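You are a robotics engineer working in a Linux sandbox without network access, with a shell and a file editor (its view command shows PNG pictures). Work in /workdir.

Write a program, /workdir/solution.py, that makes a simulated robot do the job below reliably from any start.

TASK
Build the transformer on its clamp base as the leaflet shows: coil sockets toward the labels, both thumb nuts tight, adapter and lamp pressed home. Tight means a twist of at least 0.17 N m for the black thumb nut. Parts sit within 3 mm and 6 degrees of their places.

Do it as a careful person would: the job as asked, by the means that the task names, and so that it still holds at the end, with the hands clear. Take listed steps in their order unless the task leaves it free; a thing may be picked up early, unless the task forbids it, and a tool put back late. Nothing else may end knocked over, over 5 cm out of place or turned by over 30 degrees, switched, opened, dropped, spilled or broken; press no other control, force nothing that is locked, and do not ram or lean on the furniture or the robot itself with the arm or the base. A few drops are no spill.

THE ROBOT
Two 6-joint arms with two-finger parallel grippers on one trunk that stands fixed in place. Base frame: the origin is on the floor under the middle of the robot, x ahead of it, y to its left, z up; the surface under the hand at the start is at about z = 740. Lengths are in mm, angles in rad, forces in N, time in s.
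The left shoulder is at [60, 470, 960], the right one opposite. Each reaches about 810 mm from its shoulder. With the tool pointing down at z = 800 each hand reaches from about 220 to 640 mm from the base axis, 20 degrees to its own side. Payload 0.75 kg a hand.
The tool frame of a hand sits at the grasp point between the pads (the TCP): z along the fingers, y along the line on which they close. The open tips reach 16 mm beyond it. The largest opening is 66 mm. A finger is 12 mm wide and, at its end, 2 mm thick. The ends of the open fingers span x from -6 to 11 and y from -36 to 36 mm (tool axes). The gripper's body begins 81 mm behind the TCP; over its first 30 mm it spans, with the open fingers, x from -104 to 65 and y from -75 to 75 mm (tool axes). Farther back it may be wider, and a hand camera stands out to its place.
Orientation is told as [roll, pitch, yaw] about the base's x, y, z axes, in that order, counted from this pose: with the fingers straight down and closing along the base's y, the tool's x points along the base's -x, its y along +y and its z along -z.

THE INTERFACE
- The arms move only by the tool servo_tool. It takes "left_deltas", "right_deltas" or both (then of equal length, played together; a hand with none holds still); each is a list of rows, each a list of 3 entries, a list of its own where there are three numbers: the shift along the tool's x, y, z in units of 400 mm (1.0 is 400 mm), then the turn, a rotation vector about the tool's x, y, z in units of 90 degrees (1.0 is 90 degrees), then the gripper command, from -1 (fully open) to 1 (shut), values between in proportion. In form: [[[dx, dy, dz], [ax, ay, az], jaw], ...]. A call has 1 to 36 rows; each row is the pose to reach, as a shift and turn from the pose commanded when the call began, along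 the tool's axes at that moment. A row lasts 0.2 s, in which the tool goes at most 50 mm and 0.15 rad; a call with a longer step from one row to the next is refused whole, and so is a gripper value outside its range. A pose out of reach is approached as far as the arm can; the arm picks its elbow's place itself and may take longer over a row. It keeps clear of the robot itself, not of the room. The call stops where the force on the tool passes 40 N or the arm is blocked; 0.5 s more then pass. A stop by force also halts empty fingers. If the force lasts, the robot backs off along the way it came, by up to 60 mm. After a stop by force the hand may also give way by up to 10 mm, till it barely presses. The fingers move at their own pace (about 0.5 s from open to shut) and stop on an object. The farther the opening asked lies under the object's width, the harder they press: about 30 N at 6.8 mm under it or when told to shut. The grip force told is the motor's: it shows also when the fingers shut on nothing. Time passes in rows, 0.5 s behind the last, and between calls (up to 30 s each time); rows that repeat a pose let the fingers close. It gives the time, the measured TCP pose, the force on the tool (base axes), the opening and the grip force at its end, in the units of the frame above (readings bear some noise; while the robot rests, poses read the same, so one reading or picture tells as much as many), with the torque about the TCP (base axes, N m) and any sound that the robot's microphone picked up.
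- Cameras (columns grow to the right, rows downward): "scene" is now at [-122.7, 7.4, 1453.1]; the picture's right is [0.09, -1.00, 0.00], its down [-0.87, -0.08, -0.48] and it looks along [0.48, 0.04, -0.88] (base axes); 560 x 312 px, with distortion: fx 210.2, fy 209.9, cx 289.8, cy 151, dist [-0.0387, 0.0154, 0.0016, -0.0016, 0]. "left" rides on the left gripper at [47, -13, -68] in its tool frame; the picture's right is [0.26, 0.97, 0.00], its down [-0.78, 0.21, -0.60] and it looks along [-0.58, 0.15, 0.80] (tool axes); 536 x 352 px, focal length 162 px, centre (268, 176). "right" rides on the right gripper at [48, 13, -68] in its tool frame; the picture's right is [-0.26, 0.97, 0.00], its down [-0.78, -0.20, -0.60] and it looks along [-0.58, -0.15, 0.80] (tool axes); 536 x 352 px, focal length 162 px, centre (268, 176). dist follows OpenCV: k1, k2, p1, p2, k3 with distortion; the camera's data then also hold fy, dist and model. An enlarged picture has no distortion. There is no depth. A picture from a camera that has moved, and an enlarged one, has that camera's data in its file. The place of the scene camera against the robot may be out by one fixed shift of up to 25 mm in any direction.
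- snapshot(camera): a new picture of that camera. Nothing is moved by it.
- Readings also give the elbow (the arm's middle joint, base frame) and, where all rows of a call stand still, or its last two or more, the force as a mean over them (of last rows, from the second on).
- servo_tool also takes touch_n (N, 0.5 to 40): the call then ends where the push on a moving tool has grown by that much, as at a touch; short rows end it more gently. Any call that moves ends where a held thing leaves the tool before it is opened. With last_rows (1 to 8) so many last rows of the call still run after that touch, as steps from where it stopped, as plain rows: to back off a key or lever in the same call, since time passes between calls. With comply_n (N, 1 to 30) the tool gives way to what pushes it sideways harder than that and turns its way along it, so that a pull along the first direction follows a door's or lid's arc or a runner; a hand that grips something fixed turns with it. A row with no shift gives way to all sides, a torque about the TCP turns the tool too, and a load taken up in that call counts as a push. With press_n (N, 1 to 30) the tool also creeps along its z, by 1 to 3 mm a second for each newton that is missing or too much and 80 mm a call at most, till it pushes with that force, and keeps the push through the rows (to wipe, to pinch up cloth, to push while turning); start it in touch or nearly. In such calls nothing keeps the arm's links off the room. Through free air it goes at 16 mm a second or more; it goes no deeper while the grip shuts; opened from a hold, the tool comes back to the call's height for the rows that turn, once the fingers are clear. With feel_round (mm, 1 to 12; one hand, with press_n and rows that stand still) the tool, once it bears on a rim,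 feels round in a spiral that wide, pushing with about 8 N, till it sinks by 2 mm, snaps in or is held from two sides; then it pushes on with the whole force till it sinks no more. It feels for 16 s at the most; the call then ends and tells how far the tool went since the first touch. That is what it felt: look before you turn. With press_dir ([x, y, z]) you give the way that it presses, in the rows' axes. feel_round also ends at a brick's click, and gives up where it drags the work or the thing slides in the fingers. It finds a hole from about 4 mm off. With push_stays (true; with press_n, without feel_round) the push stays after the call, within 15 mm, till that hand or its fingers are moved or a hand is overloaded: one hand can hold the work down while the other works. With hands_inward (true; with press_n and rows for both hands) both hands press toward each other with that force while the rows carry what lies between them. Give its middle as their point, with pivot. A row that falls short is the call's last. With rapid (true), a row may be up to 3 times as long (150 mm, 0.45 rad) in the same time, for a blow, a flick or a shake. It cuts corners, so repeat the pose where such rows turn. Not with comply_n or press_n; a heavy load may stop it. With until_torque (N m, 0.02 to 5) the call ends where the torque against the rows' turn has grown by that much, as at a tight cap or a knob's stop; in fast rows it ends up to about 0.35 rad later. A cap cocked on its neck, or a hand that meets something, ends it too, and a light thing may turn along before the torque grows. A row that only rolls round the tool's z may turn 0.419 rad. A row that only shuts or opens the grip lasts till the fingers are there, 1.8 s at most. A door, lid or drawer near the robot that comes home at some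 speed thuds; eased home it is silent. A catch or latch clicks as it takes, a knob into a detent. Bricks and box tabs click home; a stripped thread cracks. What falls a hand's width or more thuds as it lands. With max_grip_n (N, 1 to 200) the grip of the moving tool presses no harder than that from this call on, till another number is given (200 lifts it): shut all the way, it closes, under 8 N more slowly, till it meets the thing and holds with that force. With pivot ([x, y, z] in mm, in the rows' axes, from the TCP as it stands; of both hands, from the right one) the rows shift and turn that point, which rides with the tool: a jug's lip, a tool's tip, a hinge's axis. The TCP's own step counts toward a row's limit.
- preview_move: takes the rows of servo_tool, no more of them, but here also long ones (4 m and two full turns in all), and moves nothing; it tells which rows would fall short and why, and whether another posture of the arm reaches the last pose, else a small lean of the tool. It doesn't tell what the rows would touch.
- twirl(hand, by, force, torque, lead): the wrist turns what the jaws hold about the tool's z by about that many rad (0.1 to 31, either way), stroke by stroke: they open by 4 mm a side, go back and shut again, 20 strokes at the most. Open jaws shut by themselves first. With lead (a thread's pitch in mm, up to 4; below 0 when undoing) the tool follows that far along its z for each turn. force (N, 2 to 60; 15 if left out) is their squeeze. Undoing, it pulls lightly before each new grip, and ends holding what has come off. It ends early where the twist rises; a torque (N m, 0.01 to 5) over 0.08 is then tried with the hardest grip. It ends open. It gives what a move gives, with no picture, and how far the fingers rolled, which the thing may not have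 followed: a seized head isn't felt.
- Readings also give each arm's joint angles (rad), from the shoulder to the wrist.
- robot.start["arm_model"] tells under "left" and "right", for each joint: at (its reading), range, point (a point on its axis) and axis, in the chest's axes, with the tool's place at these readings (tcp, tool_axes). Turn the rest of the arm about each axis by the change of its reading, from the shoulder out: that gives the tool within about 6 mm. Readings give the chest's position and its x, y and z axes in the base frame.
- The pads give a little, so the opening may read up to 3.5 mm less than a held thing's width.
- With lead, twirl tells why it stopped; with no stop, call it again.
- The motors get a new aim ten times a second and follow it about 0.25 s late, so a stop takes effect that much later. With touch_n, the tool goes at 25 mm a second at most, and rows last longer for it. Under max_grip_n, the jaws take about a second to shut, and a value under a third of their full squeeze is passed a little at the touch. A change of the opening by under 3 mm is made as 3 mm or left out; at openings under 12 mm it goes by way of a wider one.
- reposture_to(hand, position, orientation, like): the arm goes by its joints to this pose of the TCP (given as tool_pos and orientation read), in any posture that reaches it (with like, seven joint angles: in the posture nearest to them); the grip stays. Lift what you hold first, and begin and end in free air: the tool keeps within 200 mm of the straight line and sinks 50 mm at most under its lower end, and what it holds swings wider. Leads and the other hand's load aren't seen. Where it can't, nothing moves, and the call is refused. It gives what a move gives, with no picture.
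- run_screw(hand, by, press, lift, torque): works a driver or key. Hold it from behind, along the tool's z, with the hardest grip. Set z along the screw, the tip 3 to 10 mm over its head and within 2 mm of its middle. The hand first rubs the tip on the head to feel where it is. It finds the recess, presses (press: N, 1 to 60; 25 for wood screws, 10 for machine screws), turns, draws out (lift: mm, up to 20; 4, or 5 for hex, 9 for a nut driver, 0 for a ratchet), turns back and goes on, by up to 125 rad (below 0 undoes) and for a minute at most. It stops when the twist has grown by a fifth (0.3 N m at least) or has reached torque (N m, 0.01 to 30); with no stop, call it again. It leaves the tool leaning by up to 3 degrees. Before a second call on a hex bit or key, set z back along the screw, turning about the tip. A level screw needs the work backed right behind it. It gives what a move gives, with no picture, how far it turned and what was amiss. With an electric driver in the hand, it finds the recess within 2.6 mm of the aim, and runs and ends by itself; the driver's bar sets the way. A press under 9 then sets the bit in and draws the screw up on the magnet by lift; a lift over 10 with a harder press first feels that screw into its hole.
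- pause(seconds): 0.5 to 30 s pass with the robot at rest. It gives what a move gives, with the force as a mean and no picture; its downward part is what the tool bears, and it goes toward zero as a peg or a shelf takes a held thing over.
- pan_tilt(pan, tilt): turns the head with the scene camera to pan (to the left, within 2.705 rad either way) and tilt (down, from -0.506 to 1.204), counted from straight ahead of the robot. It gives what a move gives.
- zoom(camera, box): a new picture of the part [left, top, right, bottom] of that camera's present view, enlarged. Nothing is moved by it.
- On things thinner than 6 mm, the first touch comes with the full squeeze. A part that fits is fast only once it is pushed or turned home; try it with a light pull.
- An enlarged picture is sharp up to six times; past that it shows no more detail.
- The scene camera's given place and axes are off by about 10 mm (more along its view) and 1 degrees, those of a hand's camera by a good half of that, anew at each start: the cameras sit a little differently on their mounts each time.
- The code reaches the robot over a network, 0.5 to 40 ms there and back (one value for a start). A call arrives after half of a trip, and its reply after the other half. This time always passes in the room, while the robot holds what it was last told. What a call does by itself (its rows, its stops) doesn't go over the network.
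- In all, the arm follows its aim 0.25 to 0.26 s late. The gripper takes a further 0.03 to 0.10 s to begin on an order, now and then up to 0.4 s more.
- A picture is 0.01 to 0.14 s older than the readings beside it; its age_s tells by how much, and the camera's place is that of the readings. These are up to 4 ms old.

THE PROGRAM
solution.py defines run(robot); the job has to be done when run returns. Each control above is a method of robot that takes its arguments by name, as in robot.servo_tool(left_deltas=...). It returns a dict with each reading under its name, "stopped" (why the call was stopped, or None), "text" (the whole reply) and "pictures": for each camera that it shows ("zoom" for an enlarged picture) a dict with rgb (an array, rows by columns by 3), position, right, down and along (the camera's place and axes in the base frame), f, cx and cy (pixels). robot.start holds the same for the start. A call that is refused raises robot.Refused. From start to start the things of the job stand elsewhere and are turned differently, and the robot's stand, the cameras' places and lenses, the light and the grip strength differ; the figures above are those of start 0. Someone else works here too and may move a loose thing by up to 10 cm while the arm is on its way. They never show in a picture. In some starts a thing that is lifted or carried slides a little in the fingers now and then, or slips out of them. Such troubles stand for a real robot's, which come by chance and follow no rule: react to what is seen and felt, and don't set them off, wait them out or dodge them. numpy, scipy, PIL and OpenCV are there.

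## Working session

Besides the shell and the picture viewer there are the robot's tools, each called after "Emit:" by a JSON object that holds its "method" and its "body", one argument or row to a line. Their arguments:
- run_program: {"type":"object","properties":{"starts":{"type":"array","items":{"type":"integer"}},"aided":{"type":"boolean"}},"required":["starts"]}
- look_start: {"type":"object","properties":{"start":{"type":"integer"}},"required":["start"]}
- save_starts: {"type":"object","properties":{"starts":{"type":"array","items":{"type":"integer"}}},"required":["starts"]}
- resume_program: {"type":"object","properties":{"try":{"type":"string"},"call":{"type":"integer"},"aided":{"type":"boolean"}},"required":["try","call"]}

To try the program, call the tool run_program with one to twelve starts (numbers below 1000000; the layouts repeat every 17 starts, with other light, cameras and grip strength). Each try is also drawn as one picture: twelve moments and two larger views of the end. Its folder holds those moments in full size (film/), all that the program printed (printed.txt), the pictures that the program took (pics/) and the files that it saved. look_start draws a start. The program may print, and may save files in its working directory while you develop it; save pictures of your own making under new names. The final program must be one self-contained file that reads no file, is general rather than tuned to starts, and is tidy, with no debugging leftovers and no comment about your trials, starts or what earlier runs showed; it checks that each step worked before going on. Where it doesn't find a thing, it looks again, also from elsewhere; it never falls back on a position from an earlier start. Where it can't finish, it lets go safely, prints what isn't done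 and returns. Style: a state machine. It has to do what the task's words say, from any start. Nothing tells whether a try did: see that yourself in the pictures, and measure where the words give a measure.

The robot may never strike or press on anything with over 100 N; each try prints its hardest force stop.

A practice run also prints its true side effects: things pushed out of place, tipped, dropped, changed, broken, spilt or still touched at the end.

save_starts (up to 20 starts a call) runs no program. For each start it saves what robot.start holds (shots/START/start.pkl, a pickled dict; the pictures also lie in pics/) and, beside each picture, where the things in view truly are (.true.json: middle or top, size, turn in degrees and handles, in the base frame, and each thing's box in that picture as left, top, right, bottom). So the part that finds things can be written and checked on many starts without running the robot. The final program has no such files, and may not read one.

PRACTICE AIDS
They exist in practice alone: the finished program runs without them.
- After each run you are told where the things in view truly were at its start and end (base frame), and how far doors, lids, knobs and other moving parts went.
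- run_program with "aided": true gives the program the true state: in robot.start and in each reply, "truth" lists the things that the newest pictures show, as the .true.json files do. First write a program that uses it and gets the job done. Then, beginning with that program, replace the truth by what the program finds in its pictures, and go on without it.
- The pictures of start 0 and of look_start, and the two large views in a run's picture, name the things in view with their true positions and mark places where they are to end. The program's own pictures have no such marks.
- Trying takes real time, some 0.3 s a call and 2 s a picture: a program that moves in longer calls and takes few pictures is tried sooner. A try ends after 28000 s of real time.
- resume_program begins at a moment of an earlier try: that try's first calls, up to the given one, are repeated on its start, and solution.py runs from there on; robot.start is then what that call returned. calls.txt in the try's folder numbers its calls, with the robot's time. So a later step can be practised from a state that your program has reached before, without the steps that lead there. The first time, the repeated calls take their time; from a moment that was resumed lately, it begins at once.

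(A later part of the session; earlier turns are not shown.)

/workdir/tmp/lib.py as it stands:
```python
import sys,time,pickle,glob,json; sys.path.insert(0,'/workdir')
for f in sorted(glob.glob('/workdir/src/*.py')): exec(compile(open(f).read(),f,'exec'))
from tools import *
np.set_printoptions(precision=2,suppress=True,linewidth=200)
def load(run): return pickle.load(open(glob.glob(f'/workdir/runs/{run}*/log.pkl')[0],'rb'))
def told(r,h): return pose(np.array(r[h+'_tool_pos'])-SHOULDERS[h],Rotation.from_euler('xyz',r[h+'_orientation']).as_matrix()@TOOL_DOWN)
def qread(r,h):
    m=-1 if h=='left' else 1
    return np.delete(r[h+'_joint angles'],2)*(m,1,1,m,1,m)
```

```bash
cd /workdir && cat src/i_bench.py src/h_search.py src/g_eyes.py
```

```text
# ---------------------------------------------------------------------------
# The bench: arms, cameras and things as the robot believes them to be
# ---------------------------------------------------------------------------

class Bench:
    WORK_AREA = np.array([(x, y, z) for x, z in ((190, 740), (740, 900)) for y in (-450, 490)])

    def __init__(self, robot):
        self.robot, self.belief = robot, Belief()
        self.arms = [Arm(robot, side, self.belief) for side in SHOULDERS]
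        self.eyes = {arm: Camera(robot, arm.side, arm.camera) for arm in self.arms}
        self.head = Camera(robot, "scene", Node(self.belief, None, np.eye(4), spread(1, 1)))
        self.things = [Thing(self.belief, name, kind) for name, kind in (
            ("board", BOARD), ("leaflet", LEAFLET), ("base", BASE), ("red coil", RED_COIL), ("blue coil", BLUE_COIL),
            ("bar", BAR), ("core", CORE), ("yoke", YOKE), ("lamp", LAMP), ("adapter", ADAPTER),
            ("thumb nut", NUT), ("thumb nut", NUT))]
        self.board, self.leaflet, self.base, _, _, self.bar = self.things[:6]
        for thing in self.things:
            thing.haunts += [(self.board, T, spread((2, 2, 0.3), (0.5, 0.5, 2))) for T in STORAGE.get(thing.kind, ())]
        self.decoys = []  # (kind, point) of finds that a closer look did not bear out

    def others(self, *skipped):
        """The known things that are not in a hand."""
        held = [arm.load for arm in self.arms]
        return [thing for thing in self.things if thing.known and thing not in skipped and thing not in held]

    # Moving

    def go(self, arm, T):
        """Takes the tool to T along a free path."""
        arm.travel(plan_path(Space(self.others()), arm, arm.posture_for(T)))

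    def rise(self, arm, least=35.0):
        """Lifts the hand straight up, and so far that its load comes clear of what is under it."""
        if arm.load:
            skin = apply(arm.load.place, arm.load.kind.skin)
            least = max(least, (Space(self.others()).grown(skin, 3) - skin[:, 2]).max() + 10)
        heights = np.linspace(0, least, int(least / 8) + 2)[1:]
        arm.follow([raised(arm, arm.posture, height) for height in heights], dwell=1)

    def park(self, arm):
        T = pose((300, SHOULDERS[arm.side][1], 1080), TOOL_DOWN)
        if norm(arm.place[:3, 3] - T[:3, 3]) > 50:
            self.go(arm, T)

    def make_room_for(self, arm):
        for other in self.arms:
            if other is not arm:
                self.park(other)

    def view_from(self, arm, point, distance, yaw, leans=(0, 15, 30, 45), ahead=0.3):
        """Brings the hand's camera to look at a point, from the robot's side or by yaw degrees from its own.

        leans: tilts of the hand to try.  ahead: how far beyond the fingertips the point is to be seen.
        Returns whether the arm can do that."""
        space = Space(self.others())
        for farther, lean in itertools.product((1, 1.25, 1.6), leans):
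            R = rot_z(-yaw * DEG * np.sign(SHOULDERS[arm.side][1])) @ rot_y(-lean * DEG) @ TOOL_DOWN
            q = arm.posture_for(pose(point - R @ apply(arm.camera.local, farther * distance * unit(UP - ahead * Y_AXIS)), R))
            points, room = body(arm, q[None], FULL_OPENING)
            if strain(q) < 0.8 and not space.cramped(points, np.maximum(room + 6, 18)).any():
                self.make_room_for(arm)
                arm.travel(plan_path(space, arm, q))
                if arm.jaw < FULL_OPENING:
                    arm.set_jaw(FULL_OPENING)
                return True
        return False

    # Seeing

    def blockers(self, camera, skipped):
        """What may hide the node skipped from a camera."""
        found = [(thing.shape, thing.place, 0.7) for thing in self.things
                 if thing.known and thing.root.known and thing not in (skipped, self.board)]
        for arm in self.arms:
            own = camera is self.eyes[arm]
            if skipped is not arm.tool:
                found.append((fingers(round(arm.opening)), arm.place, 1.2 if own else 4))
            if not own:
                _, elbow, wrist, _ = chain(arm.posture)
                found.append((HAND_BODY, arm.place, 8))
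                for a, b in ((np.zeros(3), elbow), (elbow, wrist)):
                    axes = Rotation.align_vectors([b - a], [UP])[0].as_matrix()
                    found.append((LIMB, arm.root.place @ pose(a, axes), 12))
        back = inv(camera.node.place)
        return [(shape, back @ T, margin) for shape, T, margin in found]

    def fit(self, camera, view, node, shape=None):
        """Corrects the belief if the view shows a thing about where it is expected.

        Returns the share of its edges that were found: 0 if it is not there, None if it is hidden."""
        T, _, covariance = self.belief.link(camera.node, node)
        covariance, blockers = covariance + self.fit_error(T), self.blockers(camera, node)
        fit = Fit(view, shape or node.shape, T, covariance, blockers)
        if fit.support < 0.5 and fit.in_plain_view and not shape:
            wider = Fit(view, node.shape, T, 3 * covariance + spread(4, 2), blockers, seed=1)
            if wider.support > max(fit.support + 0.15, 0.55) and wider.in_plain_view:
                fit = wider
        surprise = fit.change @ np.linalg.solve(covariance, fit.change)
        say_fit(self, camera, view, node, fit, surprise)  #dev
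        if fit.count < 15 or fit.support < np.interp(surprise, (30, 100), (0.3, 0.5)):
            return 0 if fit.in_plain_view else None
        if surprise > 30:
            if fit.count < 120 and fit.visible < 0.6:
                return None
            self.blame(camera, node, fit.change)
        self.take_in(camera, node, fit)
        return fit.support

    @staticmethod
    def fit_error(T):
        """The error that remains in the fit of a thing at T in a camera's frame, most of it in depth."""
        sight = inv(T)[:3, 3]
        return spread(0.15 + 0.0003 * norm(sight), 0.25) + np.pad(0.005 ** 2 * np.outer(sight, sight), (0, 3))

    def take_in(self, camera, node, fit):
        self.belief.correct(self.belief.link(camera.node, node)[1], fit.information, fit.pull, self.fit_error(fit.T))

    def blame(self, camera, node, change):
        """Makes room in the belief for an unforeseen change: the thing has moved, or a hand is not where it seems."""
        hands = [arm.tool for arm in self.arms if (camera is self.eyes[arm]) != (node is arm.load)]
        for culprit in [node] + (hands if not isinstance(node.parent, Thing) else []):
            local = adjoint(inv(culprit.place) @ node.place) @ change
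            if culprit in (self.board, self.leaflet, self.base):
                local[2:5] = 0
            culprit.doubt(np.outer(local, local))

    def measure(self, camera, things, framed=None):
        """Fits the things in one picture that holds them all, or those framed."""
        view = camera.look_at(np.vstack([apply(thing.place, thing.shape.corners) for thing in framed or things]))
        return [self.fit(camera, view, thing) for thing in things]

    def measure_assembly(self, camera, framed, held=()):
        """Fits the base, all that is built on it and what is held over it, in one picture."""
        self.base.doubt(spread((0.3, 0.3, 0), (0, 0, 0.15)))
        things = [thing for thing in self.others() if thing.root is self.base]
        things = [*held, *sorted(things, key=lambda thing: thing is not self.base)]
        return dict(zip(things, self.measure(camera, things, framed)))

    def lay_on_ground(self, thing):
        """Corrects the height of a loose thing that seems to lie a little within the table."""
        skin = apply(thing.place, thing.kind.skin)
        sunk = (Ground([self.board]).under(skin) - skin[:, 2]).max()
        if not thing.parent and 0 < sunk < 3:
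            thing.local = shifted(thing.local, sunk * UP)

    def locate(self, camera, view, thing, favourites=()):
        """Searches a whole view for a thing; returns whether it is there."""
        thing.known = False
        ground = Ground([other for other in self.others(self.leaflet) if other.root.known])
        search = Search(view, camera.node.place, thing.kind, ground, self.blockers(camera, thing))
        rating, T, covariance, fit = search.best(
            self.belief.link(self.board if self.board.known else None, camera.node)[2],
            [*favourites, *((node.place @ T, covariance) for node, T, covariance in thing.haunts if node.known)],
            [point for kind, point in self.decoys if kind is thing.kind],
            [(other.shape, inv(thing.place) @ other.place) for other in self.others() if other.root is thing])
        say('   locate', camera.name, thing.name, round(rating, 2), T is not None and pq(T), fit and round(fit.support, 2))  #dev
        if rating > 0.62:
            thing.known, thing.seen_closely = True, camera is not self.head
            thing.put(None, T, covariance + spread((60, 60, 0), (0, 0, 20), T))
            self.take_in(camera, thing, fit)
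            self.fit(camera, view, thing)
        return thing.known

    def locate_near(self, arm, thing, point, reach, favourites=()):
        """Searches for a thing around a point through a hand's camera."""
        camera = self.eyes[arm]
        area = point + reach * np.array([(x, y, z) for x in SIDES for y in SIDES for z in (-0.1, 0.3)])
        return self.locate(camera, camera.panorama(area, 2.5 * norm(point - arm.camera.place[:3, 3])), thing, favourites)

    def aim_head(self, pan, tilt):
        self.robot.pan_tilt(pan=pan, tilt=tilt)
        told = View(self.robot.snapshot(camera="scene")["pictures"]["scene"]).told
        self.head.node.put(None, told, spread(15, 1.2))

    def survey(self):
        """Checks the loose things in the head camera's view, and searches it for those that are missing."""
        view = self.head.panorama(self.WORK_AREA, 1150)
        for thing in self.others():
            if not thing.parent:
                thing.doubt(spread((2, 2, 0), (0, 0, min(2, 100 / thing.shape.radius)), thing.place))
                seen = self.fit(self.head, view, thing)
                thing.known = seen is None or seen > 0.45
        for thing in self.things:
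            if not thing.known and self.locate(self.head, view, thing) and thing is self.base:
                self.board.flip(HALF_TURN[int(thing.place[:3, 1] @ self.board.place[:3, 1] < 0)])

    def hunt(self, thing):
        """Searches for a thing through the hands' cameras, also behind what hides it from the head."""
        behind = self.base.place[:3, 3] + (80, 0, 0) if self.base.known else np.array([500, 0, BOARD_TOP])
        for arm in self.arms:
            side = np.sign(SHOULDERS[arm.side][1])
            for point, yaw in ((behind + (0, 60 * side, 0), 90), ((520, 280 * side, BOARD_TOP), 45),
                               ((330, 280 * side, BOARD_TOP), 90), ((330, 60 * side, BOARD_TOP), 90)):
                if self.view_from(arm, np.array(point), 270, yaw) and self.locate_near(arm, thing, np.array(point), 140):
                    return True
        return False

    def see_fingers(self, arm):
        camera, shape = self.eyes[arm], fingers(round(arm.opening, 1))
        self.fit(camera, camera.look_at(apply(arm.place, shape.point), 12), arm.tool, shape)

    def calibrate(self, arm):
        """Learns where the hand and its camera truly are from views of the fingers, the base and the board."""
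        camera, point = self.eyes[arm], self.base.place[:3, 3] + (-20, 30 * np.sign(SHOULDERS[arm.side][1]), 40)
        for distance, yaw in ((340, 35), (290, 90), (280, 0)):
            if self.view_from(arm, point, distance, yaw, ahead=0):
                wide = camera.enlarge(camera.size / 2, 1)
                camera.balance(wide["rgb"])
                self.see_fingers(arm)
                if self.fit(camera, View(wide, camera.gain), self.base):
                    self.fit(camera, View(wide, camera.gain), self.board)
                    self.measure(camera, [self.base])


# ---------------------------------------------------------------------------
# Finding a thing anywhere in a view
# ---------------------------------------------------------------------------

@functools.lru_cache
def lying_turns(kind):
    """The different turns in which a thing can lie, each with a cost for being unusual."""
    turns = {}
    for (rank, rest), k in itertools.product(enumerate(kind.rests), range(36)):
        R = rot_z(k * 10 * DEG) @ rest
        turns.setdefault(max(tuple((R @ twin).round(2).ravel() + 0.0) for twin in kind.twins), (R, 0.06 * min(rank, 2)))
    return list(turns.values())


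def fill(image, pixels, value):
    hull = cv2.convexHull((pixels.clip(-2e4, 2e4) * 16).astype(np.int32))
    cv2.fillConvexPoly(image, hull, value, cv2.LINE_8, 4)


class Search:
    """Matches a kind's silhouettes to the colours that nothing known explains, then fits its edges."""

    def __init__(self, view, eye, kind, ground, blockers):
        self.view, self.eye, self.kind, self.ground, self.blockers = view, eye, kind, ground, blockers
        wood, mat = view.paint("wood"), view.paint("mat")
        bare = mat if kind is BOARD else np.maximum(wood, mat)
        colour = np.max([view.paint(name) for name in kind.colours], 0)
        self.unexplained = np.ones_like(mat)
        for shape, place, _ in blockers:
            for solid in shape.solids:
                seen = apply(place, solid.corners)
                if seen[:, 2].max() > 10:
                    fill(self.unexplained, view.project(seen), 0)
        self.unexplained = cv2.erode(self.unexplained, np.ones((3, 3), np.uint8))
        self.merits = cv2.merge([1.5 * colour - 0.5 - 0.5 * bare, 0.6 - 1.2 * bare, -colour]) * self.unexplained[..., None]
        self.colour = colour * self.unexplained * self._table(np.maximum(wood, mat))

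    @staticmethod
    def _table(bare):
        """Which pixels lie within the outline of the mat and the board."""
        count, labels, stats, _ = cv2.connectedComponentsWithStats((cv2.blur(bare, (9, 9)) > 0.6).astype(np.uint8))
        table = np.zeros_like(bare)
        if count > 1:
            large = 1 + np.flatnonzero(stats[1:, 4] > 0.1 * stats[1:, 4].max())
            fill(table, np.argwhere(np.isin(labels, large))[:, ::-1], 1)
        return table

    def point(self, pixel, height):
        """Where the line of sight through a pixel reaches a height."""
        ray = self.eye[:3, :3] @ self.view.rays(pixel)
        return self.eye[:3, 3] + ray * (height - self.eye[2, 3]) / min(ray[2], -0.05)

    def pixels_per_mm(self, point):
        return self.view.f / norm(point - self.eye[:3, 3])

    def seeds(self, count):
        """Pixels in the middle of patches of the right colour and about the right size."""
        height = BOARD_TOP + np.ptp(self.kind.shape.corners, axis=0).min() / 2
        size = np.sqrt(np.sort(np.ptp(self.kind.shape.corners, axis=0))[1:].prod())
        shrink = max(size * self.pixels_per_mm(self.point(self.view.size / 2, height)) / 16, 1)
        small = cv2.resize(self.colour, None, fx=1 / shrink, fy=1 / shrink, interpolation=cv2.INTER_AREA)
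        blurred = [cv2.GaussianBlur(small, (0, 0), sigma, borderType=cv2.BORDER_CONSTANT) for sigma in (4, 12)]
        response, found = blurred[0] - 0.8 * blurred[1], []
        while len(found) < count and response.max() > 0.05:
            cell = np.unravel_index(response.argmax(), response.shape)[::-1]
            cv2.circle(response, cell, 11, 0, -1)
            pixel = (np.array(cell) + 0.5) * shrink - 0.5
            x, y, _ = self.point(pixel, height)
            if 170 < x < (1100 if self.kind is LEAFLET else 780) and abs(y) < 500:
                found.append(pixel)
        return found

    def lying(self, pixel, R, floor):
        """The pose with the turn R whose middle is seen at the pixel."""
        middle = R @ self.kind.shape.middle
        return pose(self.point(pixel, floor + middle[2] - (self.kind.skin @ R[2]).min()) - middle, R)

    def match(self, poses, reach):
        """For poses near each other: their best merits, and where their middles are then seen."""
        shape, back = self.kind.shape, inv(self.eye)
        middle = apply(poses[0], shape.middle)
        scale = min(30 / (shape.radius * self.pixels_per_mm(middle)), 1)
        half, reach = 44, int(30 * reach)
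        centre = self.view.project(apply(back, middle))
        levels = int(np.log2(1 / scale))
        merits = self.merits[::2 ** levels, ::2 ** levels]
        warp = np.c_[scale * 2 ** levels * np.eye(2), half + reach - scale * centre]
        patch = cv2.warpAffine(merits, warp, (2 * (half + reach) + 1,) * 2)
        for T in poses:
            seen = back @ T
            origin = self.view.project(apply(seen, shape.middle))
            stamp = np.zeros((2 * half + 1, 2 * half + 1, 3), np.float32)
            for solid in sorted(shape.solids, key=lambda s: -norm(apply(seen, s.middle))):
                trim = solid.paint in ("steel", "bulb") and self.kind is not BAR
                fill(stamp, (self.view.project(apply(seen, solid.corners)) - origin) * scale + half, (1 - trim, trim, 0))
            whole = stamp.sum(2)
            stamp[..., 2] = cv2.dilate(whole, np.ones((7, 7), np.uint8)) - whole
            _, merit, _, at = cv2.minMaxLoc(cv2.matchTemplate(patch, stamp, cv2.TM_CCORR))
            yield merit / max(whole.sum(), 1), centre + (np.array(at) - reach) / scale

    def rest(self, pixel, R):
        """Where a thing seen at the pixel with about the turn R rests, and how well that is known."""
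        T = self.lying(pixel, R, BOARD_TOP)
        for _ in range(3):
            T, flat = self.ground.settle(self.kind, pose(T[:3, 3], R))
            middle = apply(T, self.kind.shape.middle)
            T = shifted(T, self.point(pixel, middle[2]) - middle)
        size = max(self.kind.shape.radius / 40, 1)
        height, tilt = (0.3 / size, 0.4 / size ** 2) if flat else (1.5, 4)
        return T, spread((2.5 * size, 2.5 * size, height), (tilt, tilt, 8), T)

    def best(self, camera_doubt, favourites, decoys, riders):
        """The best (rating, pose, covariance, fit) of all.

        favourites: (pose, covariance) to try as well.  decoys: points where the thing is not.
        riders: (shape, pose on the thing) of what is built on it."""
        turns, guesses = lying_turns(self.kind), []
        for seed in self.seeds(6 + len(decoys)):
            if any(norm(self.point(seed, decoy[2]) - decoy) < 15 for decoy in decoys):
                continue
            floor = float(self.ground.under(self.point(seed, BOARD_TOP)))
            matches = self.match([self.lying(seed, R, min(floor, BOARD_TOP)) for R, _ in turns], 0.8)
            guesses += [(merit - cost, pixel, R, cost) for (merit, pixel), (R, cost) in zip(matches, turns)]
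        guesses.sort(key=lambda guess: -guess[0])
        tries, results = [(T, covariance, -0.15) for T, covariance in favourites], [(0, None, None, None)]
        for merit, pixel, R, cost in guesses:
            if merit < max(guesses[0][0] - 0.25, 0.1) or len(tries) >= 7:
                break
            T = self.lying(pixel, R, BOARD_TOP)
            if not any(same_place(self.kind, T, other, 0.6 * self.kind.shape.radius, 35) for other, _, _ in tries[len(favourites):]):
                tries.append((*self.rest(pixel, R), cost))
        for T, covariance, cost in tries:
            seen = inv(self.eye) @ T
            across = adjoint(inv(seen))
            blockers = self.blockers + [(shape, seen @ place, 3) for shape, place in riders]
            fit = Fit(self.view, self.kind.shape, seen, covariance + across @ camera_doubt @ across.T, blockers)
            if fit.count > 12:
                merit, _ = next(self.match([self.eye @ fit.T], 0))
                results.append((merit + fit.support * min(fit.visible + 0.4, 1) - cost, T, covariance, fit))
        return max(results, key=lambda result: result[0])


def mismatch(kind, T, goal):
    """By how many mm and degrees the pose T misses goal, or a twin of goal."""
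    angle = min(norm(turn_of(T[:3, :3].T @ goal[:3, :3] @ twin)) for twin in kind.twins)
    return norm(apply(T, kind.shape.middle) - apply(goal, kind.shape.middle)), angle / DEG


def same_place(kind, T, other, distance, angle):
    return bool((np.array(mismatch(kind, T, other)) < (distance, angle)).all())


# ---------------------------------------------------------------------------
# Cameras
# ---------------------------------------------------------------------------

class Camera:
    MAX_ZOOM, MAX_PIXELS_PER_MM = 6.0, 4.5

    def __init__(self, robot, name, node):
        picture = robot.start["pictures"][name]
        self.robot, self.name, self.node, self.f = robot, name, node, picture["f"]
        self.size = np.array(picture["rgb"].shape[1::-1], float)
        self.matrix = np.array([(self.f, 0, picture["cx"]), (0, self.f, picture["cy"]), (0, 0, 1)], float)
        self.distortion = np.array(picture.get("dist", np.zeros(5)), float)
        self.gain = np.ones(3)
        self.balance(picture["rgb"])

    def balance(self, rgb):
        """Sets the colour gains from the green mat in a picture."""
        colours = cv2.blur(rgb, (3, 3)).reshape(-1, 3)
        r, g, b = colours.T.astype(float)
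        mat = (g > 1.15 * r) & (g > 1.15 * b) & (g > 45)
        if mat.sum() > 1000:
            self.gain = MAT_RGB / np.median(colours[mat], 0)

    def pixels(self, points):
        seen = apply(inv(self.node.place), points)
        seen[:, 2] = np.maximum(seen[:, 2], 0.3 * np.abs(seen[:, :2]).max(1))
        return cv2.projectPoints(seen, np.zeros(3), np.zeros(3), self.matrix, self.distortion)[0][:, 0]

    def enlarge(self, middle, zoom):
        half = self.size / zoom / 2
        middle = np.clip(middle, half, self.size - half)
        area = np.r_[middle - half, middle + half].clip(0, np.tile(self.size, 2))
        return self.robot.zoom(camera=self.name, box=area.tolist())["pictures"]["zoom"]

    def look_at(self, points, margin=6):
        """The most enlarged view that holds the points."""
        pixels = self.pixels(points).clip(0, self.size)
        closest = self.MAX_PIXELS_PER_MM * norm(points.mean(0) - self.node.place[:3, 3]) / self.f
        zoom = np.clip(min(*self.size / (np.ptp(pixels, axis=0) + 2 * margin), closest), 1, self.MAX_ZOOM)
        return View(self.enlarge((pixels.min(0) + pixels.max(0)) / 2, zoom), self.gain)

    def panorama(self, points, f):
        """One view of the points with focal length f, put together from several pictures."""
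        pixels, zoom = self.pixels(points).clip(0, self.size), min(f / self.f, self.MAX_ZOOM)
        tile = self.size / zoom
        low, high = pixels.min(0) + tile / 2, pixels.max(0) - tile / 2
        counts = np.ceil(np.maximum(high - low, 0) / (0.92 * tile)).astype(int) + 1
        tiles = [self.enlarge(middle, zoom) for middle in itertools.product(*map(np.linspace, low, high, counts))]
        corners = np.array([((0, 0), self.size) - np.array([t["cx"], t["cy"]]) for t in tiles])
        corners *= f / np.array([t["f"] for t in tiles])[:, None, None]
        centre = -corners.min((0, 1))
        size = np.ceil(corners.max((0, 1)) + centre).astype(int)
        rgb = np.zeros((size[1], size[0], 3), np.uint8)
        for t in tiles:
            scale = f / t["f"]
            shift = centre - 0.5 - scale * (np.array([t["cx"], t["cy"]]) - 0.5)
            cv2.warpAffine(t["rgb"], np.c_[scale * np.eye(2), shift], tuple(size), rgb,
                           cv2.INTER_LINEAR, cv2.BORDER_TRANSPARENT)
        return View(dict(tiles[0], rgb=rgb, f=f, cx=centre[0], cy=centre[1]), self.gain)
```

```bash
cd /workdir && cat src/c_vision.py src/d_belief.py; cat tmp/tr.sh
```

```text
# ---------------------------------------------------------------------------
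# Pictures, and fitting a shape's edges to one
# ---------------------------------------------------------------------------

MAT_RGB = np.array([71.0, 112.0, 86.0])
PAINTS = {
    "red": lambda r, g, b: ramp(r / g, 1.7, 2.3) * ramp(r, 25, 45),
    "blue": lambda r, g, b: ramp(b / g, 1.3, 1.55) * ramp(b / r, 1.7, 2.2) * ramp(b, 25, 45),
    "navy": lambda r, g, b: ramp(b / r, 0.9, 1.2) * ramp(b / g, 0.9, 1.02) * ramp(g, 130, 100),
    "copper": lambda r, g, b: ramp(r / g, 1.3, 1.7) * ramp(g, 80, 55),
    "black": lambda r, g, b: ramp(g, 80, 55) * ramp(r / b, 1.9, 1.5) * ramp(g / r, 1.4, 1.2),
    "iron": lambda r, g, b: np.maximum(
        ramp(np.maximum(r, g), 68, 48) * ramp(r / g, 1.9, 1.5) * ramp(b / g, 1.4, 1.2),
        ramp(r / b, 1.9, 1.5) * ramp(g / r, 1.42, 1.15) * ramp(b / r, 1.25, 1.1) * ramp(g, 150, 120)),
    "white": lambda r, g, b: ramp(r / b, 1.75, 1.45) * ramp(g / r, 1.2, 1.08) * ramp(r, 70, 110),
    "bulb": lambda r, g, b: ramp(r / b, 1.3, 1.5) * ramp(r / g, 1.27, 1.17) * ramp(g / r, 1.1, 1.0),
    "wood": lambda r, g, b: (ramp(r / b, 1.55, 1.9) * ramp(r / g, 1.08, 1.2) * ramp(r / g, 1.9, 1.6)
                             * ramp(r, 45, 70)),
    "mat": lambda r, g, b: ramp(g / r, 1.2, 1.42) * ramp(g / b, 1.05, 1.2) * ramp(g, 35, 55),
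    "finger": lambda r, g, b: ramp(np.maximum(np.maximum(r, g), b), 85, 60),
    "steel": lambda r, g, b: np.full_like(r, 0.6),
}


class View:
    """One picture, with colours scaled so that the mat looks like MAT_RGB."""

    def __init__(self, picture, gain=1.0):
        self.f, self.centre = picture["f"], np.array([picture["cx"], picture["cy"]]) - 0.5
        self.rgb = cv2.GaussianBlur((picture["rgb"] * gain).astype(np.float32), (0, 0), 0.7)
        self.size = np.array(self.rgb.shape[1::-1])
        axes = np.array([picture["right"], picture["down"], picture["along"]]).T
        self.told = pose(picture["position"], Rotation.from_matrix(axes).as_matrix())
        self._paints = {}

    def paint(self, name):
        if name not in self._paints:
            self._paints[name] = PAINTS[name](*cv2.split(self.rgb + 4)).astype(np.float32)
        return self._paints[name]

    def project(self, points):
        return self.f * points[..., :2] / np.maximum(points[..., 2:], 1e-3) + self.centre

    def rays(self, pixels):
        xy = (np.asarray(pixels, float) - self.centre) / self.f
        return np.concatenate([xy, np.ones_like(xy[..., :1])], -1)

    def holds(self, pixels, border=0):
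        return ((pixels >= border) & (pixels <= self.size - 1 - border)).all(-1)


def sample(image, pixels):
    pixels = np.ascontiguousarray(pixels, np.float32)
    return cv2.remap(image, pixels, None, cv2.INTER_LINEAR, borderMode=cv2.BORDER_REPLICATE)


class Outline:
    """The visible edge points of a shape at the pose T in the camera's frame.

    blockers lists (shape, pose in the camera's frame, margin) of what may hide them."""

    def __init__(self, view, shape, T, blockers=(), spacing=3.0):
        eye = inv(T)[:3, 3]
        sight = unit(eye - shape.point)
        front1, front2 = (shape.face1 * sight).sum(1), (shape.face2 * sight).sum(1)
        rim = front1 * front2 < 0
        crease = (front1 > 0.08) & (front2 > 0.08) & ~shape.smooth
        out = unit(np.cross(shape.tangent, sight))
        out *= np.where((out * shape.out).sum(1) < 0, -1, 1)[:, None]
        bulge = np.where(rim[:, None], out, shape.out) - shape.face1 - shape.face2
        local = shape.point + shape.rounding[:, None] * bulge
        seen = apply(T, local)
        pixel = view.project(seen)
        index = np.flatnonzero((rim | crease) & (seen[:, 2] > 10) & view.holds(pixel, 3)
                               & (np.abs((shape.tangent * sight).sum(1)) < 0.97))
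        run = unit(view.project(apply(T, local[index] + 0.1 * shape.tangent[index])) - pixel[index])
        cell = np.c_[pixel[index] / spacing, 4 * shape.out[index]].round()
        keep = np.sort(np.unique(cell, axis=0, return_index=True)[1])
        keep = keep[~shape.hides(eye, shape.point[index[keep]] + 0.1 * shape.out[index[keep]], -0.05)]
        self.unblocked = len(keep)
        for other, place, margin in blockers:
            back = inv(place)
            keep = keep[~other.hides(back[:3, 3], apply(back, seen[index[keep]]), margin)]
        self.index = index = index[keep]
        self.local, self.seen, self.pixel, self.run = local[index], seen[index], pixel[index], run[keep]
        self.rim, self.inside, self.outside = rim[index], shape.inside[index], shape.outside[index]
        facing = np.where(rim, np.maximum(front1, front2), np.minimum(front1, front2))[index]
        self.inside = np.where((self.inside == "iron") & (facing < 0.4), "steel", self.inside)  # it then mirrors
        across = self.run[:, ::-1] * (1, -1)
        outward = view.project(apply(T, self.local + 0.1 * out[index])) - self.pixel
        self.across = across * np.where((across * outward).sum(1) < 0, -1, 1)[:, None]
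        self.sharp = self.rim | (self.outside != "")
        self.slope = self.slope_along(view, T, self.across)

    def __len__(self):
        return len(self.index)

    def slope_along(self, view, T, way):
        """How far each point moves along way in the picture for a change of the pose."""
        depth = self.seen[:, 2:]
        g = np.c_[way, -(way * self.seen[:, :2] / depth).sum(1)] * view.f / depth @ T[:3, :3]
        return np.c_[g, np.cross(self.local, g)]

    def evidence(self, view, reach):
        """For each point and each offset across its edge, how well the picture shows that edge."""
        offsets = np.arange(-reach - 3, reach + 4)
        line = self.pixel[:, None] + offsets[:, None] * self.across[:, None]
        tone = sum(sample(view.rgb, line + k * self.run[:, None]) for k in (-1.5, 0, 1.5)) / 3
        step = np.linalg.norm(tone[:, 4:-2] - tone[:, 2:-4], axis=2)
        contrast = step / np.sqrt(2 * (tone[:, 4:-2] + tone[:, 2:-4]).mean(2) + 32)
        colour = np.ones_like(step)
        for name in set(self.inside) - {"steel"}:
            mine = self.inside == name
            paint = sample(view.paint(name), line[mine])
            inner, outer = np.maximum(paint[:, :-6], paint[:, 1:-5]), paint[:, 6:]
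            apart = np.where(self.sharp[mine, None], 1 - 0.5 * outer, 0.2 + 0.8 * outer)
            colour[mine] = (0.1 + 0.9 * inner) * apart
        for name in set(self.outside) - {""}:
            mine = self.outside == name
            paint = sample(view.paint(name), line[mine])
            colour[mine] *= 0.3 + 0.7 * np.maximum(paint[:, 6:], paint[:, 5:-1])
        colour[self.inside == "steel"] *= 0.6
        return step, ramp(contrast, 0.25, 1.2) * colour * view.holds(line[:, 3:-3], 1)


class Fit:
    """Fits the pose T of a shape in the camera's frame, given its covariance beforehand."""

    PIXEL_ERROR = 1.6

    def __init__(self, view, shape, T, covariance, blockers=(), seed=0):
        self.view, self.shape, self.blockers = view, shape, blockers
        self.expected, self.T = T, T
        self.covariance, self.firmness = covariance, np.linalg.inv(covariance)
        self.count, self.support, self.visible, self.in_view = 0, 0.0, 0.0, 0
        self.information, self.pull = np.zeros((6, 6)), np.zeros(6)
        self._search(np.random.default_rng(seed))
        for reach, widths in ((9, (4, 3, 2)), (6, (2, 1.5, 1.1)), (4, (1.1, 0.9, 0.8))):
            if not self._refine(reach, widths):
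                break

    @property
    def change(self):
        return change_between(self.expected, self.T)

    @property
    def in_plain_view(self):
        return self.in_view > 30 and self.visible > 0.2

    def _search(self, random):
        """Coarse to fine random search for the pose that puts the edges on likely pixels."""
        scatter = self.covariance * 1.5
        for _ in range(4):
            edge = Outline(self.view, self.shape, self.T, self.blockers, spacing=7)
            if len(edge) < 8:
                return
            doubt = np.sqrt(np.percentile(np.einsum("ij,jk,ik->i", edge.slope, scatter, edge.slope), 75))
            if doubt < 1.5:
                return
            reach = int(min(3 * doubt + 4, 120))
            trust, way = np.where(edge.sharp, 1, 0.4), unit(edge.slope[:, :3])
            rarity = np.einsum("ij,jk,ik->i", way, np.linalg.inv(way.T * trust @ way / trust.sum() + 0.1 * LEVEL), way)
            score = (edge.evidence(self.view, reach)[1] * (trust * rarity / rarity.mean())[:, None]).astype(np.float32)
            blur = max(1.0, doubt / 4)
            score = cv2.dilate(score, np.ones((1, 2 * int(blur / 1.5) + 1), np.uint8))
            score = cv2.GaussianBlur(score, (0, 1), blur, borderType=cv2.BORDER_REPLICATE)
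            offset, mean = self.change, np.zeros(6)
            rows = np.arange(len(edge))
            for count in (2500, 600, 600):
                tries = mean + random.standard_normal((count, 6)) @ np.linalg.cholesky(scatter).T
                tries[0] = mean
                at = np.clip(tries @ edge.slope.T + reach + 0.5, 0, 2 * reach).astype(int)
                cost = np.einsum("ij,jk,ik->i", tries + offset, self.firmness, tries + offset)
                mean = tries[np.argmax(score[rows, at].mean(1) - 0.003 * cost)]
                scatter = scatter * 0.3
            scatter = scatter * 0.16 / 0.3 ** 3
            self.T = nudge(self.T, mean)

    def _refine(self, reach, widths):
        edge = Outline(self.view, self.shape, self.T, self.blockers)
        self.in_view, self.visible = len(edge), len(edge) / max(edge.unblocked, 1)
        if len(edge) < 8:
            self.count, self.support = 0, 0.0
            return False
        step, score = edge.evidence(self.view, reach + 1)
        before, at, after = step[:, :-2], step[:, 1:-1], step[:, 2:]
        strength = (at >= before) * (at > after) * score[:, 1:-1]
        bend = np.minimum(before - 2 * at + after, -1e-6)
        place = np.arange(-reach, reach + 1) + np.clip(0.5 * (before - after) / bend, -0.5, 0.5)
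        trust = np.where(edge.sharp, 1, 0.35) / self.PIXEL_ERROR ** 2
        offset, move = self.change, np.zeros(6)
        for width in np.repeat(widths, 2):
            likely = strength * np.exp(-0.5 * ((place - (edge.slope @ move)[:, None]) / width) ** 2)
            total = likely.sum(1)
            found = (likely * place).sum(1) / (total + 1e-9)
            weight = total / (total + 0.15)
            weighted = edge.slope.T * weight * trust / max(1, width)
            self.information = weighted @ edge.slope
            move = np.linalg.solve(self.information + self.firmness, weighted @ found - self.firmness @ offset)
        self.T = nudge(self.T, move)
        self.pull = (self.information + self.firmness) @ self.change
        self.edge, self.weight = edge, weight  #dev
        self.count = float(weight.sum())
        self.support = self._weakest_share(unit(edge.slope[:, :3]), trust / trust.max(), weight)
        return True

    @staticmethod
    def _weakest_share(way, trust, found):
        """The share of edges found, among those that tell about a shift in the worst direction."""
        slack = (5 + 0.02 * trust.sum()) * LEVEL
        achieved = way.T * trust * found @ way + np.average(found, weights=trust) * slack
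        return float(np.linalg.eigvals(np.linalg.solve(way.T * trust @ way + slack, achieved)).real.min())


# ---------------------------------------------------------------------------
# What the robot believes: a tree of poses under one Kalman filter
# ---------------------------------------------------------------------------

class Belief:
    def __init__(self):
        self.nodes, self.covariance = [], np.zeros((0, 0))

    def add(self, node, covariance):
        self.nodes.append(node)
        self.covariance = np.pad(self.covariance, (0, 6))
        self.covariance[-6:, -6:] = covariance
        return slice(len(self.covariance) - 6, len(self.covariance))

    def slope(self, node):
        """How a node's pose, in world axes, follows the filter's state."""
        J = np.zeros((6, len(self.covariance)))
        while node:
            J[:, node.slot] = node.slope()
            node = node.parent
        return J

    def link(self, origin, node):
        """The pose of node as seen from origin, its slope and its covariance."""
        H = adjoint(inv(node.place)) @ (self.slope(node) - self.slope(origin))
        covariance = H @ self.covariance @ H.T + spread(0.01, 0.005)
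        return (inv(origin.place) if origin else np.eye(4)) @ node.place, H, covariance

    def correct(self, H, information, pull, floor):
        """Takes in a fit; floor is the error that no number of edge points removes."""
        soften = np.linalg.inv(np.eye(6) + information @ floor)
        information, pull = soften @ information, soften @ pull
        cross = self.covariance @ H.T
        gain = cross @ np.linalg.inv(np.eye(6) + information @ H @ cross)
        self.covariance -= gain @ information @ cross.T
        self.covariance = (self.covariance + self.covariance.T) / 2
        change = gain @ pull
        for node in self.nodes:
            node.shift(change[node.slot])


class Node:
    """A pose, given in the frame of its parent."""

    def __init__(self, belief, parent, local, covariance):
        self.belief, self.parent, self.local = belief, parent, local
        self.slot = belief.add(self, covariance)

    @property
    def place(self):
        return self.parent.place @ self.local if self.parent else self.local

    def slope(self):
        return adjoint(self.place)

    def shift(self, change):
        self.move_axes(nudge(np.eye(4), change))

    def flip(self, R):
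        self.move_axes(pose(rotation=R))

    def move_axes(self, T):
        """Moves the node by T; its doubt stays the same as seen from its parent."""
        A, P = adjoint(inv(T)), self.belief.covariance
        self.local = self.local @ T
        P[self.slot] = A @ P[self.slot]
        P[:, self.slot] = P[:, self.slot] @ A.T

    def doubt(self, covariance):
        self.belief.covariance[self.slot, self.slot] += covariance

    def fade(self, kept, covariance):
        """Lets the node's pose relax toward its parent's, and renews its scatter."""
        self.local = nudge(np.eye(4), kept * change_between(np.eye(4), self.local))
        self.belief.covariance[self.slot] *= kept
        self.belief.covariance[:, self.slot] *= kept
        self.doubt((1 - kept ** 2) * covariance)

    def hang_on(self, parent):
        """Changes the parent and keeps the place."""
        self.local, H, _ = self.belief.link(parent, self)
        self.parent = parent
        P = self.belief.covariance
        P[self.slot] = H @ P
        P[:, self.slot] = P @ H.T

    def tie(self, local, covariance):
        """Takes in that the node can only be near a certain pose in its parent's frame."""
        firmness = np.linalg.inv(covariance)
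        H = self.belief.link(self.parent, self)[1]
        self.belief.correct(H, firmness, firmness @ change_between(self.local, local), np.zeros((6, 6)))

    def put(self, parent, local, covariance):
        """Starts afresh from a new pose."""
        self.fade(0, covariance)
        self.parent, self.local = parent, local


class Thing(Node):
    def __init__(self, belief, name, kind):
        super().__init__(belief, None, np.eye(4), spread(1, 1))
        self.name, self.kind, self.known, self.seen_closely = name, kind, False, False
        self.haunts = []  # (node, pose on it, covariance): places where it may stand but could not have fallen to rest

    @property
    def shape(self):
        return self.kind.shape

    @property
    def root(self):
        """The lowest of the things that it is built on."""
        return self.parent.root if isinstance(self.parent, Thing) else self

    @property
    def middle(self):
        return apply(self.place, self.shape.middle)
#!/bin/bash
# usage: tr.sh run [from-call] [all]
f=$(ls -d /workdir/runs/$1* | head -1)/trace.txt
awk -v n=${2:-0} '{c=substr($1,2)+0} c>=n' $f | { if [ -z "$3" ]; then grep -v -E ' fit .* (ok|hid) '; else cat; fi; } | sed 's/  */ /g; s/\[ /[/g; s/-0\. /0 /g; s/\. / /g' | cut -c1-${W:-150}
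```

```bash
cd /workdir && W=170 tmp/tr.sh 033_start2 0 | head -70; cat dev/log.py | head -90
```

```text
[0 0s] == start (0)
[2 2s] == search (2)
[15 10s] locate scene board 1.17 [529.8 28.1 749 0 0 90 ] 0.73
[15 10s] locate scene leaflet 0.77 [854.3 137.3 740 0 0 -110 ] 0.51
[15 10s] locate scene base 1.34 [529.2 26.3 749 0 0 -90 ] 0.72
[15 10s] locate scene red coil 1.49 [657.2 -200.6 769.5 11.3 4 139.6] 0.66
[15 10s] locate scene blue coil 1.37 [486.8 -234.5 771 0 0 140 ] 0.69
[15 10s] locate scene bar 1.09 [598.3 218.2 764 0 0 -89.9] 0.7
[15 10s] locate scene core 1.4 [527.7 220.6 784 0 0 90 ] 0.76
[15 10s] locate scene yoke 1.47 [349.8 227.2 750 0 0 110 ] 0.66
[15 10s] locate scene lamp 1.24 [674.7 -279.1 748.8 57.7 -82.4 -84.6] 0.67
[15 10s] locate scene adapter 1.28 [601.5 -237.6 780 0 0 -89.9] 0.61
[15 10s] locate scene thumb nut 1.52 [411.7 -259.8 756.5 0 0 20 ] 0.78
[15 10s] locate scene thumb nut 1.48 [377.8 -150.2 756.3 2.3 -8.6 0 ] 0.77
[40 61s] == check (134)
[40 61s] == choose (134)
[40 61s] core left at [505.1 219.6 784.1 0.1 0.1 90.1] grasp [35 6.7 29.9 114.9 -114.9 22.9] rest False
[40 61s] == approach (135)
[50 70s] locate left core 1.2 [503.8 219.9 784 0.3 0.3 90.5] 0.65
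[50 70s] == choose (148)
[50 70s] core left at [503.5 218 782.8 -1.8 2.2 90.7] grasp [35 9.8 25.5 95.8 -95.8 47.3] rest False
[50 70s] == approach (148)
[53 77s] == grasp (154)
[57 80s] fit l core NO n116 s0.27 v0.55 m6 [0.5 0.3 0 0.5 -0.7 -0.6]
[57 80s] SETBACK core it is not where it was
[57 80s] == recover (159)
[58 83s] == search (161)
[69 90s] == check (174)
[69 90s] == choose (174)
[69 90s] core left at [505.4 219.3 785.6 -1.9 1 89.5] grasp [35 9.8 25.5 95.8 -95.8 47.3] rest False
[69 90s] == approach (174)
[73 100s] == grasp (183)
[77 103s] fit l core NO n113 s0.29 v0.53 m12 [0.4 -0.1 -2 0.5 -0.9 -0.8]
[77 103s] SETBACK core it is not where it was
[77 103s] == recover (188)
[78 105s] == search (190)
[89 113s] == check (200)
[89 113s] == choose (200)
[89 113s] core left at [502.8 219 785.7 -1.8 1.3 89.3] grasp [35 9.8 25.5 95.8 -95.8 47.3] rest False
[89 113s] == approach (200)
[93 123s] == grasp (208)
[97 126s] fit l core NO n108 s0.26 v0.53 m10 [-0.5 -0.2 -1.8 0.6 -0.6 -0.8]
[97 126s] SETBACK core it is not where it was
[97 126s] == recover (213)
[98 128s] == search (215)
[109 135s] == check (227)
[109 135s] == choose (227)
[109 135s] core left at [503.1 219.4 785.7 -2 1.3 89.6] grasp [35 9.8 25.5 95.8 -95.8 47.3] rest False
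[109 135s] == approach (227)
[113 145s] == grasp (236)
[117 148s] off [16.2 2.1 -11.9 0 -0.7 -0.8]
[119 150s] fit l core NO n131 s0.27 v0.65 m4 [0.2 -0.9 -0.5 0.3 -0.3 0.5]
[119 150s] SETBACK core it is not where it was
[119 150s] == recover (243)
[120 152s] == search (245)
[131 159s] == check (260)
[131 159s] == choose (260)
[131 159s] core left at [503.5 219.9 785.7 -2.3 0.9 89.2] grasp [35 9.8 25.5 95.8 -95.8 47.3] rest False
[131 159s] == approach (260)
[135 170s] == grasp (267)
[139 173s] fit l core NO n103 s0.26 v0.54 m10 [-0.3 0 -1.8 0.8 -0.5 -0.8]
[139 173s] SETBACK core it is not where it was
[139 173s] == recover (272)
[140 175s] == search (274)
[151 182s] == check (287)
[151 182s] == choose (287)
[151 182s] core left at [503 220.1 785.8 -2 1.3 89.1] grasp [35 9.8 25.5 95.8 -95.8 47.3] rest False
[151 182s] == approach (287)
[155 192s] == grasp (296)
[159 196s] fit l core NO n96 s0.26 v0.52 m2 [-0.5 -0.3 -1.2 0.1 -0.2 -0.1]


# ---- dev only ----
import pickle, time, os, traceback, sys, glob
np.set_printoptions(precision=2, suppress=True, linewidth=200)
KIND_NAMES = {id(v): k for k, v in list(globals().items()) if isinstance(v, Kind)}
class Log:
    def __init__(s, robot):
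        s.r = robot; s.start = robot.start; s.Refused = robot.Refused; s.log = [('start', {}, s.slim(robot.start), 0)]; s.tag = None
        s.truth = {}; s.clock = 0; s.take(robot.start); s.offset = 0; s.out = open('trace.txt', 'w'); s.t0 = time.time()
    def take(s, r):
        s.clock = r.get('clock', s.clock)
        if r.get('truth'):
            s.last_truth = r['truth']
            for n in {t['name'] for t in r['truth']}: s.truth[n] = [t for t in r['truth'] if t['name'] == n]
    def slim(s, r):
        r = dict(r); r['pictures'] = {c: {k: v for k, v in p.items() if k != 'rgb'} for c, p in r.get('pictures', {}).items()}; return r
    def __getattr__(s, n):
        if n in ('last_truth',): raise AttributeError(n)
        def f(**k):
            t = time.time(); r = getattr(s.r, n)(**k); s.log.append((n, dict(k, tag=s.tag), s.slim(r), time.time() - t)); s.take(r); return r
        return f
    @property
    def calls(s): return len(s.log) - 1 + s.offset
    def save(s): pickle.dump(s.log, open('log.pkl', 'wb')); s.out.flush()
RB = None
def say(*a):
    print(f'[{RB.calls} {RB.clock:.0f}s]', *a, file=RB.out, flush=True)
def checkpoint(obj, name):
    class P(pickle.Pickler):
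        def persistent_id(self, o):
            if o is RB: return 'robot'
            if isinstance(o, Kind): return 'g:' + KIND_NAMES[id(o)]
            if isinstance(o, type) and globals().get(o.__name__) is o: return 'g:' + o.__name__
            if isinstance(o, (View, Space)): return 'none'
    P(open(f'ck_{RB.calls:04d}_{name}.pkl', 'wb'), 2).dump(obj)
def restore(path):
    class U(pickle.Unpickler):
        def persistent_load(self, i): return RB if i == 'robot' else None if i == 'none' else globals()[i[2:]]
    RB.offset = int(os.path.basename(path).split('_')[1]); return U(open(path, 'rb')).load()
def pq(T): return np.r_[T[:3, 3], turn_of(T) / DEG].round(1)
def dq(c): return np.r_[c[:3], c[3:] / DEG].round(1)
def overlay(view, fits, name):
    im = np.clip(view.rgb, 0, 255).astype(np.uint8)[..., ::-1]
    k = 1.5 if im.shape[1] < 700 else 1
    im = cv2.resize(cv2.LUT(im, (255 * (np.arange(256) / 255) ** .8).astype(np.uint8)), None, fx=k, fy=k, interpolation=cv2.INTER_CUBIC)
    for f in fits:
        if not hasattr(f, 'edge'): continue
        for p, w in zip(view.project(apply(f.T, f.edge.local)), f.weight):
            x, y = ((p + .5) * k - .5).round().astype(int)
            cv2.rectangle(im, (x, y), (x + 1, y + 1), (0, 255, 0) if w > .5 else (255, 0, 255), -1)
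    cv2.putText(im, name, (4, 14), 0, 0.5, (0, 255, 255), 1)
    os.makedirs('fits', exist_ok=True); cv2.imwrite(f'fits/{name}.jpg', im, [cv2.IMWRITE_JPEG_QUALITY, 88])
def say_fit(s, camera, view, node, f, m):
    if not hasattr(view, 'fits'): view.fits = []; view.name = f'{RB.calls:04d}_{camera.name}'
    bl = [(next((KIND_NAMES[id(k)] for k in globals().values() if isinstance(k, Kind) and k.shape is sh), None) or ('HAND_BODY' if sh is HAND_BODY else 'LIMB' if sh is LIMB else 2 * float(sh.corners[0, 1] * -1 - .33)), T, m) for sh, T, m in f.blockers]
    if hasattr(node, 'kind') and view.size[0] < 700:
        os.makedirs('fits', exist_ok=True); pickle.dump(dict(call=RB.calls - RB.offset, cam=camera.name, gain=camera.gain, kind=KIND_NAMES[id(node.kind)], T=f.expected, cov=f.covariance, blockers=bl, found=f.T, support=f.support, held=isinstance(node.parent, Node) and not isinstance(node.parent, Thing)), open(f'fits/{view.name}_{len(view.fits)}.pkl', 'wb'))
    view.fits.append(f); overlay(view, view.fits, view.name)
    c = f.change; R = node.place[:3, :3]
    ok = f.count >= 15 and f.support >= (0.3 if m < 30 else 0.5)
    say(f'   fit {camera.name[0]} {getattr(node, "name", "fingers")}', ('ok' if m < 30 else 'JUMP') if ok else 'NO' if f.in_plain_view else 'hid', f'n{f.count:.0f} s{f.support:.2f} v{f.visible:.2f} m{m:.0f}', dq(np.r_[R @ c[:3], R @ c[3:]]))
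def begin(robot):
    global RB
    RB = Log(robot); return RB
```

```bash
cd /workdir && rm -f tmp/a.png; ls runs/033_start2/fits/*.jpg | sed -n 1,40p | xargs -n1 basename | tr '\n' ' '; python tools.py tmp/a.png 2 0.8 runs/033_start2/fits/0046_left.jpg runs/033_start2/fits/0053_left.jpg runs/033_start2/fits/0057_left.jpg runs/033_start2/fits/0119_left.jpg; cat tmp/lib2.py
```

```text
0015_scene.jpg 0018_right.jpg 0019_right.jpg 0022_right.jpg 0023_right.jpg 0026_right.jpg 0027_right.jpg 0031_left.jpg 0032_left.jpg 0035_left.jpg 0036_left.jpg 0039_left.jpg 0040_left.jpg 0044_left.jpg 0050_left.jpg 0053_left.jpg 0056_left.jpg 0057_left.jpg 0069_scene.jpg 0073_left.jpg 0076_left.jpg 0077_left.jpg 0089_scene.jpg 0093_left.jpg 0096_left.jpg 0097_left.jpg 0109_scene.jpg 0113_left.jpg 0116_left.jpg 0117_left.jpg 0119_left.jpg 0131_scene.jpg 0135_left.jpg 0138_left.jpg 0139_left.jpg 0151_scene.jpg 0155_left.jpg 0158_left.jpg 0159_left.jpg 0171_scene.jpg import os
exec(open('/workdir/tmp/lib.py').read())
say=lambda *a:None
def rundir(run): return glob.glob(f'/workdir/runs/{run}*')[0]
def picture(run,call):
    d=rundir(run); log=load(run); z=[i for i,l in enumerate(log) if l[0]=='zoom']
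    files=sorted(glob.glob(d+'/pics/*_zoom.png'),key=lambda f:int(os.path.basename(f).split('_')[0]))
    files=files[len(files)-len(z):]
    p=dict(log[call][2]['pictures']['zoom']); p['rgb']=cv2.imread(files[z.index(call)])[...,::-1]; return p
def fitcase(run,name):
    c=pickle.load(open(f'{rundir(run)}/fits/{name}.pkl','rb')); v=View(picture(run,c['call']),c['gain'])
    bl=[(globals()[n].shape if isinstance(n,str) and isinstance(globals()[n],Kind) else globals()[n] if isinstance(n,str) else fingers(round(n)),T,m) for n,T,m in c['blockers']]
    return c,v,bl
def dq(c): return np.r_[c[:3], c[3:] / DEG].round(1)
def pq(T): return np.r_[T[:3, 3], turn_of(T) / DEG].round(1)
def draw(view,fits,k=1.5):
    im = np.clip(view.rgb, 0, 255).astype(np.uint8)[..., ::-1]
    im = cv2.resize(cv2.LUT(im, (255 * (np.arange(256) / 255) ** .7).astype(np.uint8)), None, fx=k, fy=k, interpolation=cv2.INTER_CUBIC)
    for f in fits:
        if not hasattr(f, 'edge'): continue
        for p, w in zip(view.project(apply(f.T, f.edge.local)), f.weight):
            x, y = ((p + .5) * k - .5).round().astype(int)
            cv2.rectangle(im, (x, y), (x + 1, y + 1), (0, 255, 0) if w > .5 else (255, 0, 255), -1)
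    return im
def ck(run,call=None):
    fs=sorted(glob.glob(rundir(run)+'/ck_*')); f=fs[-1] if call is None else [f for f in fs if int(os.path.basename(f).split('_')[1])<=call][-1]
    class U(pickle.Unpickler):
        def persistent_load(self, i): return None if i in('robot','none') else globals()[i[2:]]
    return U(open(f,'rb')).load()[ WARN:0@0.008] global loadsave.cpp:275 findDecoder imread_('runs/033_start2/fits/0046_left.jpg'): can't open/read file: check file path/integrity
Traceback (most recent call last):
  File "/workdir/tools.py", line 16, in <module>
    sheet(sys.argv[4:],sys.argv[1],int(sys.argv[2]),float(sys.argv[3]))
    ~~~~~^^^^^^^^^^^^^^^^^^^^^^^^^^^^^^^^^^^^^^^^^^^^^^^^^^^^^^^^^^^^^^
  File "/workdir/tools.py", line 6, in sheet
    if scale!=1: im=cv2.resize(im,None,fx=scale,fy=scale,interpolation=cv2.INTER_CUBIC if scale>1 else cv2.INTER_AREA)
                    ~~~~~~~~~~^^^^^^^^^^^^^^^^^^^^^^^^^^^^^^^^^^^^^^^^^^^^^^^^^^^^^^^^^^^^^^^^^^^^^^^^^^^^^^^^^^^^^^^^
cv2.error: OpenCV(4.12.0) /io/opencv/modules/imgproc/src/resize.cpp:4208: error: (-215:Assertion failed) !ssize.empty() in function 'resize'
```

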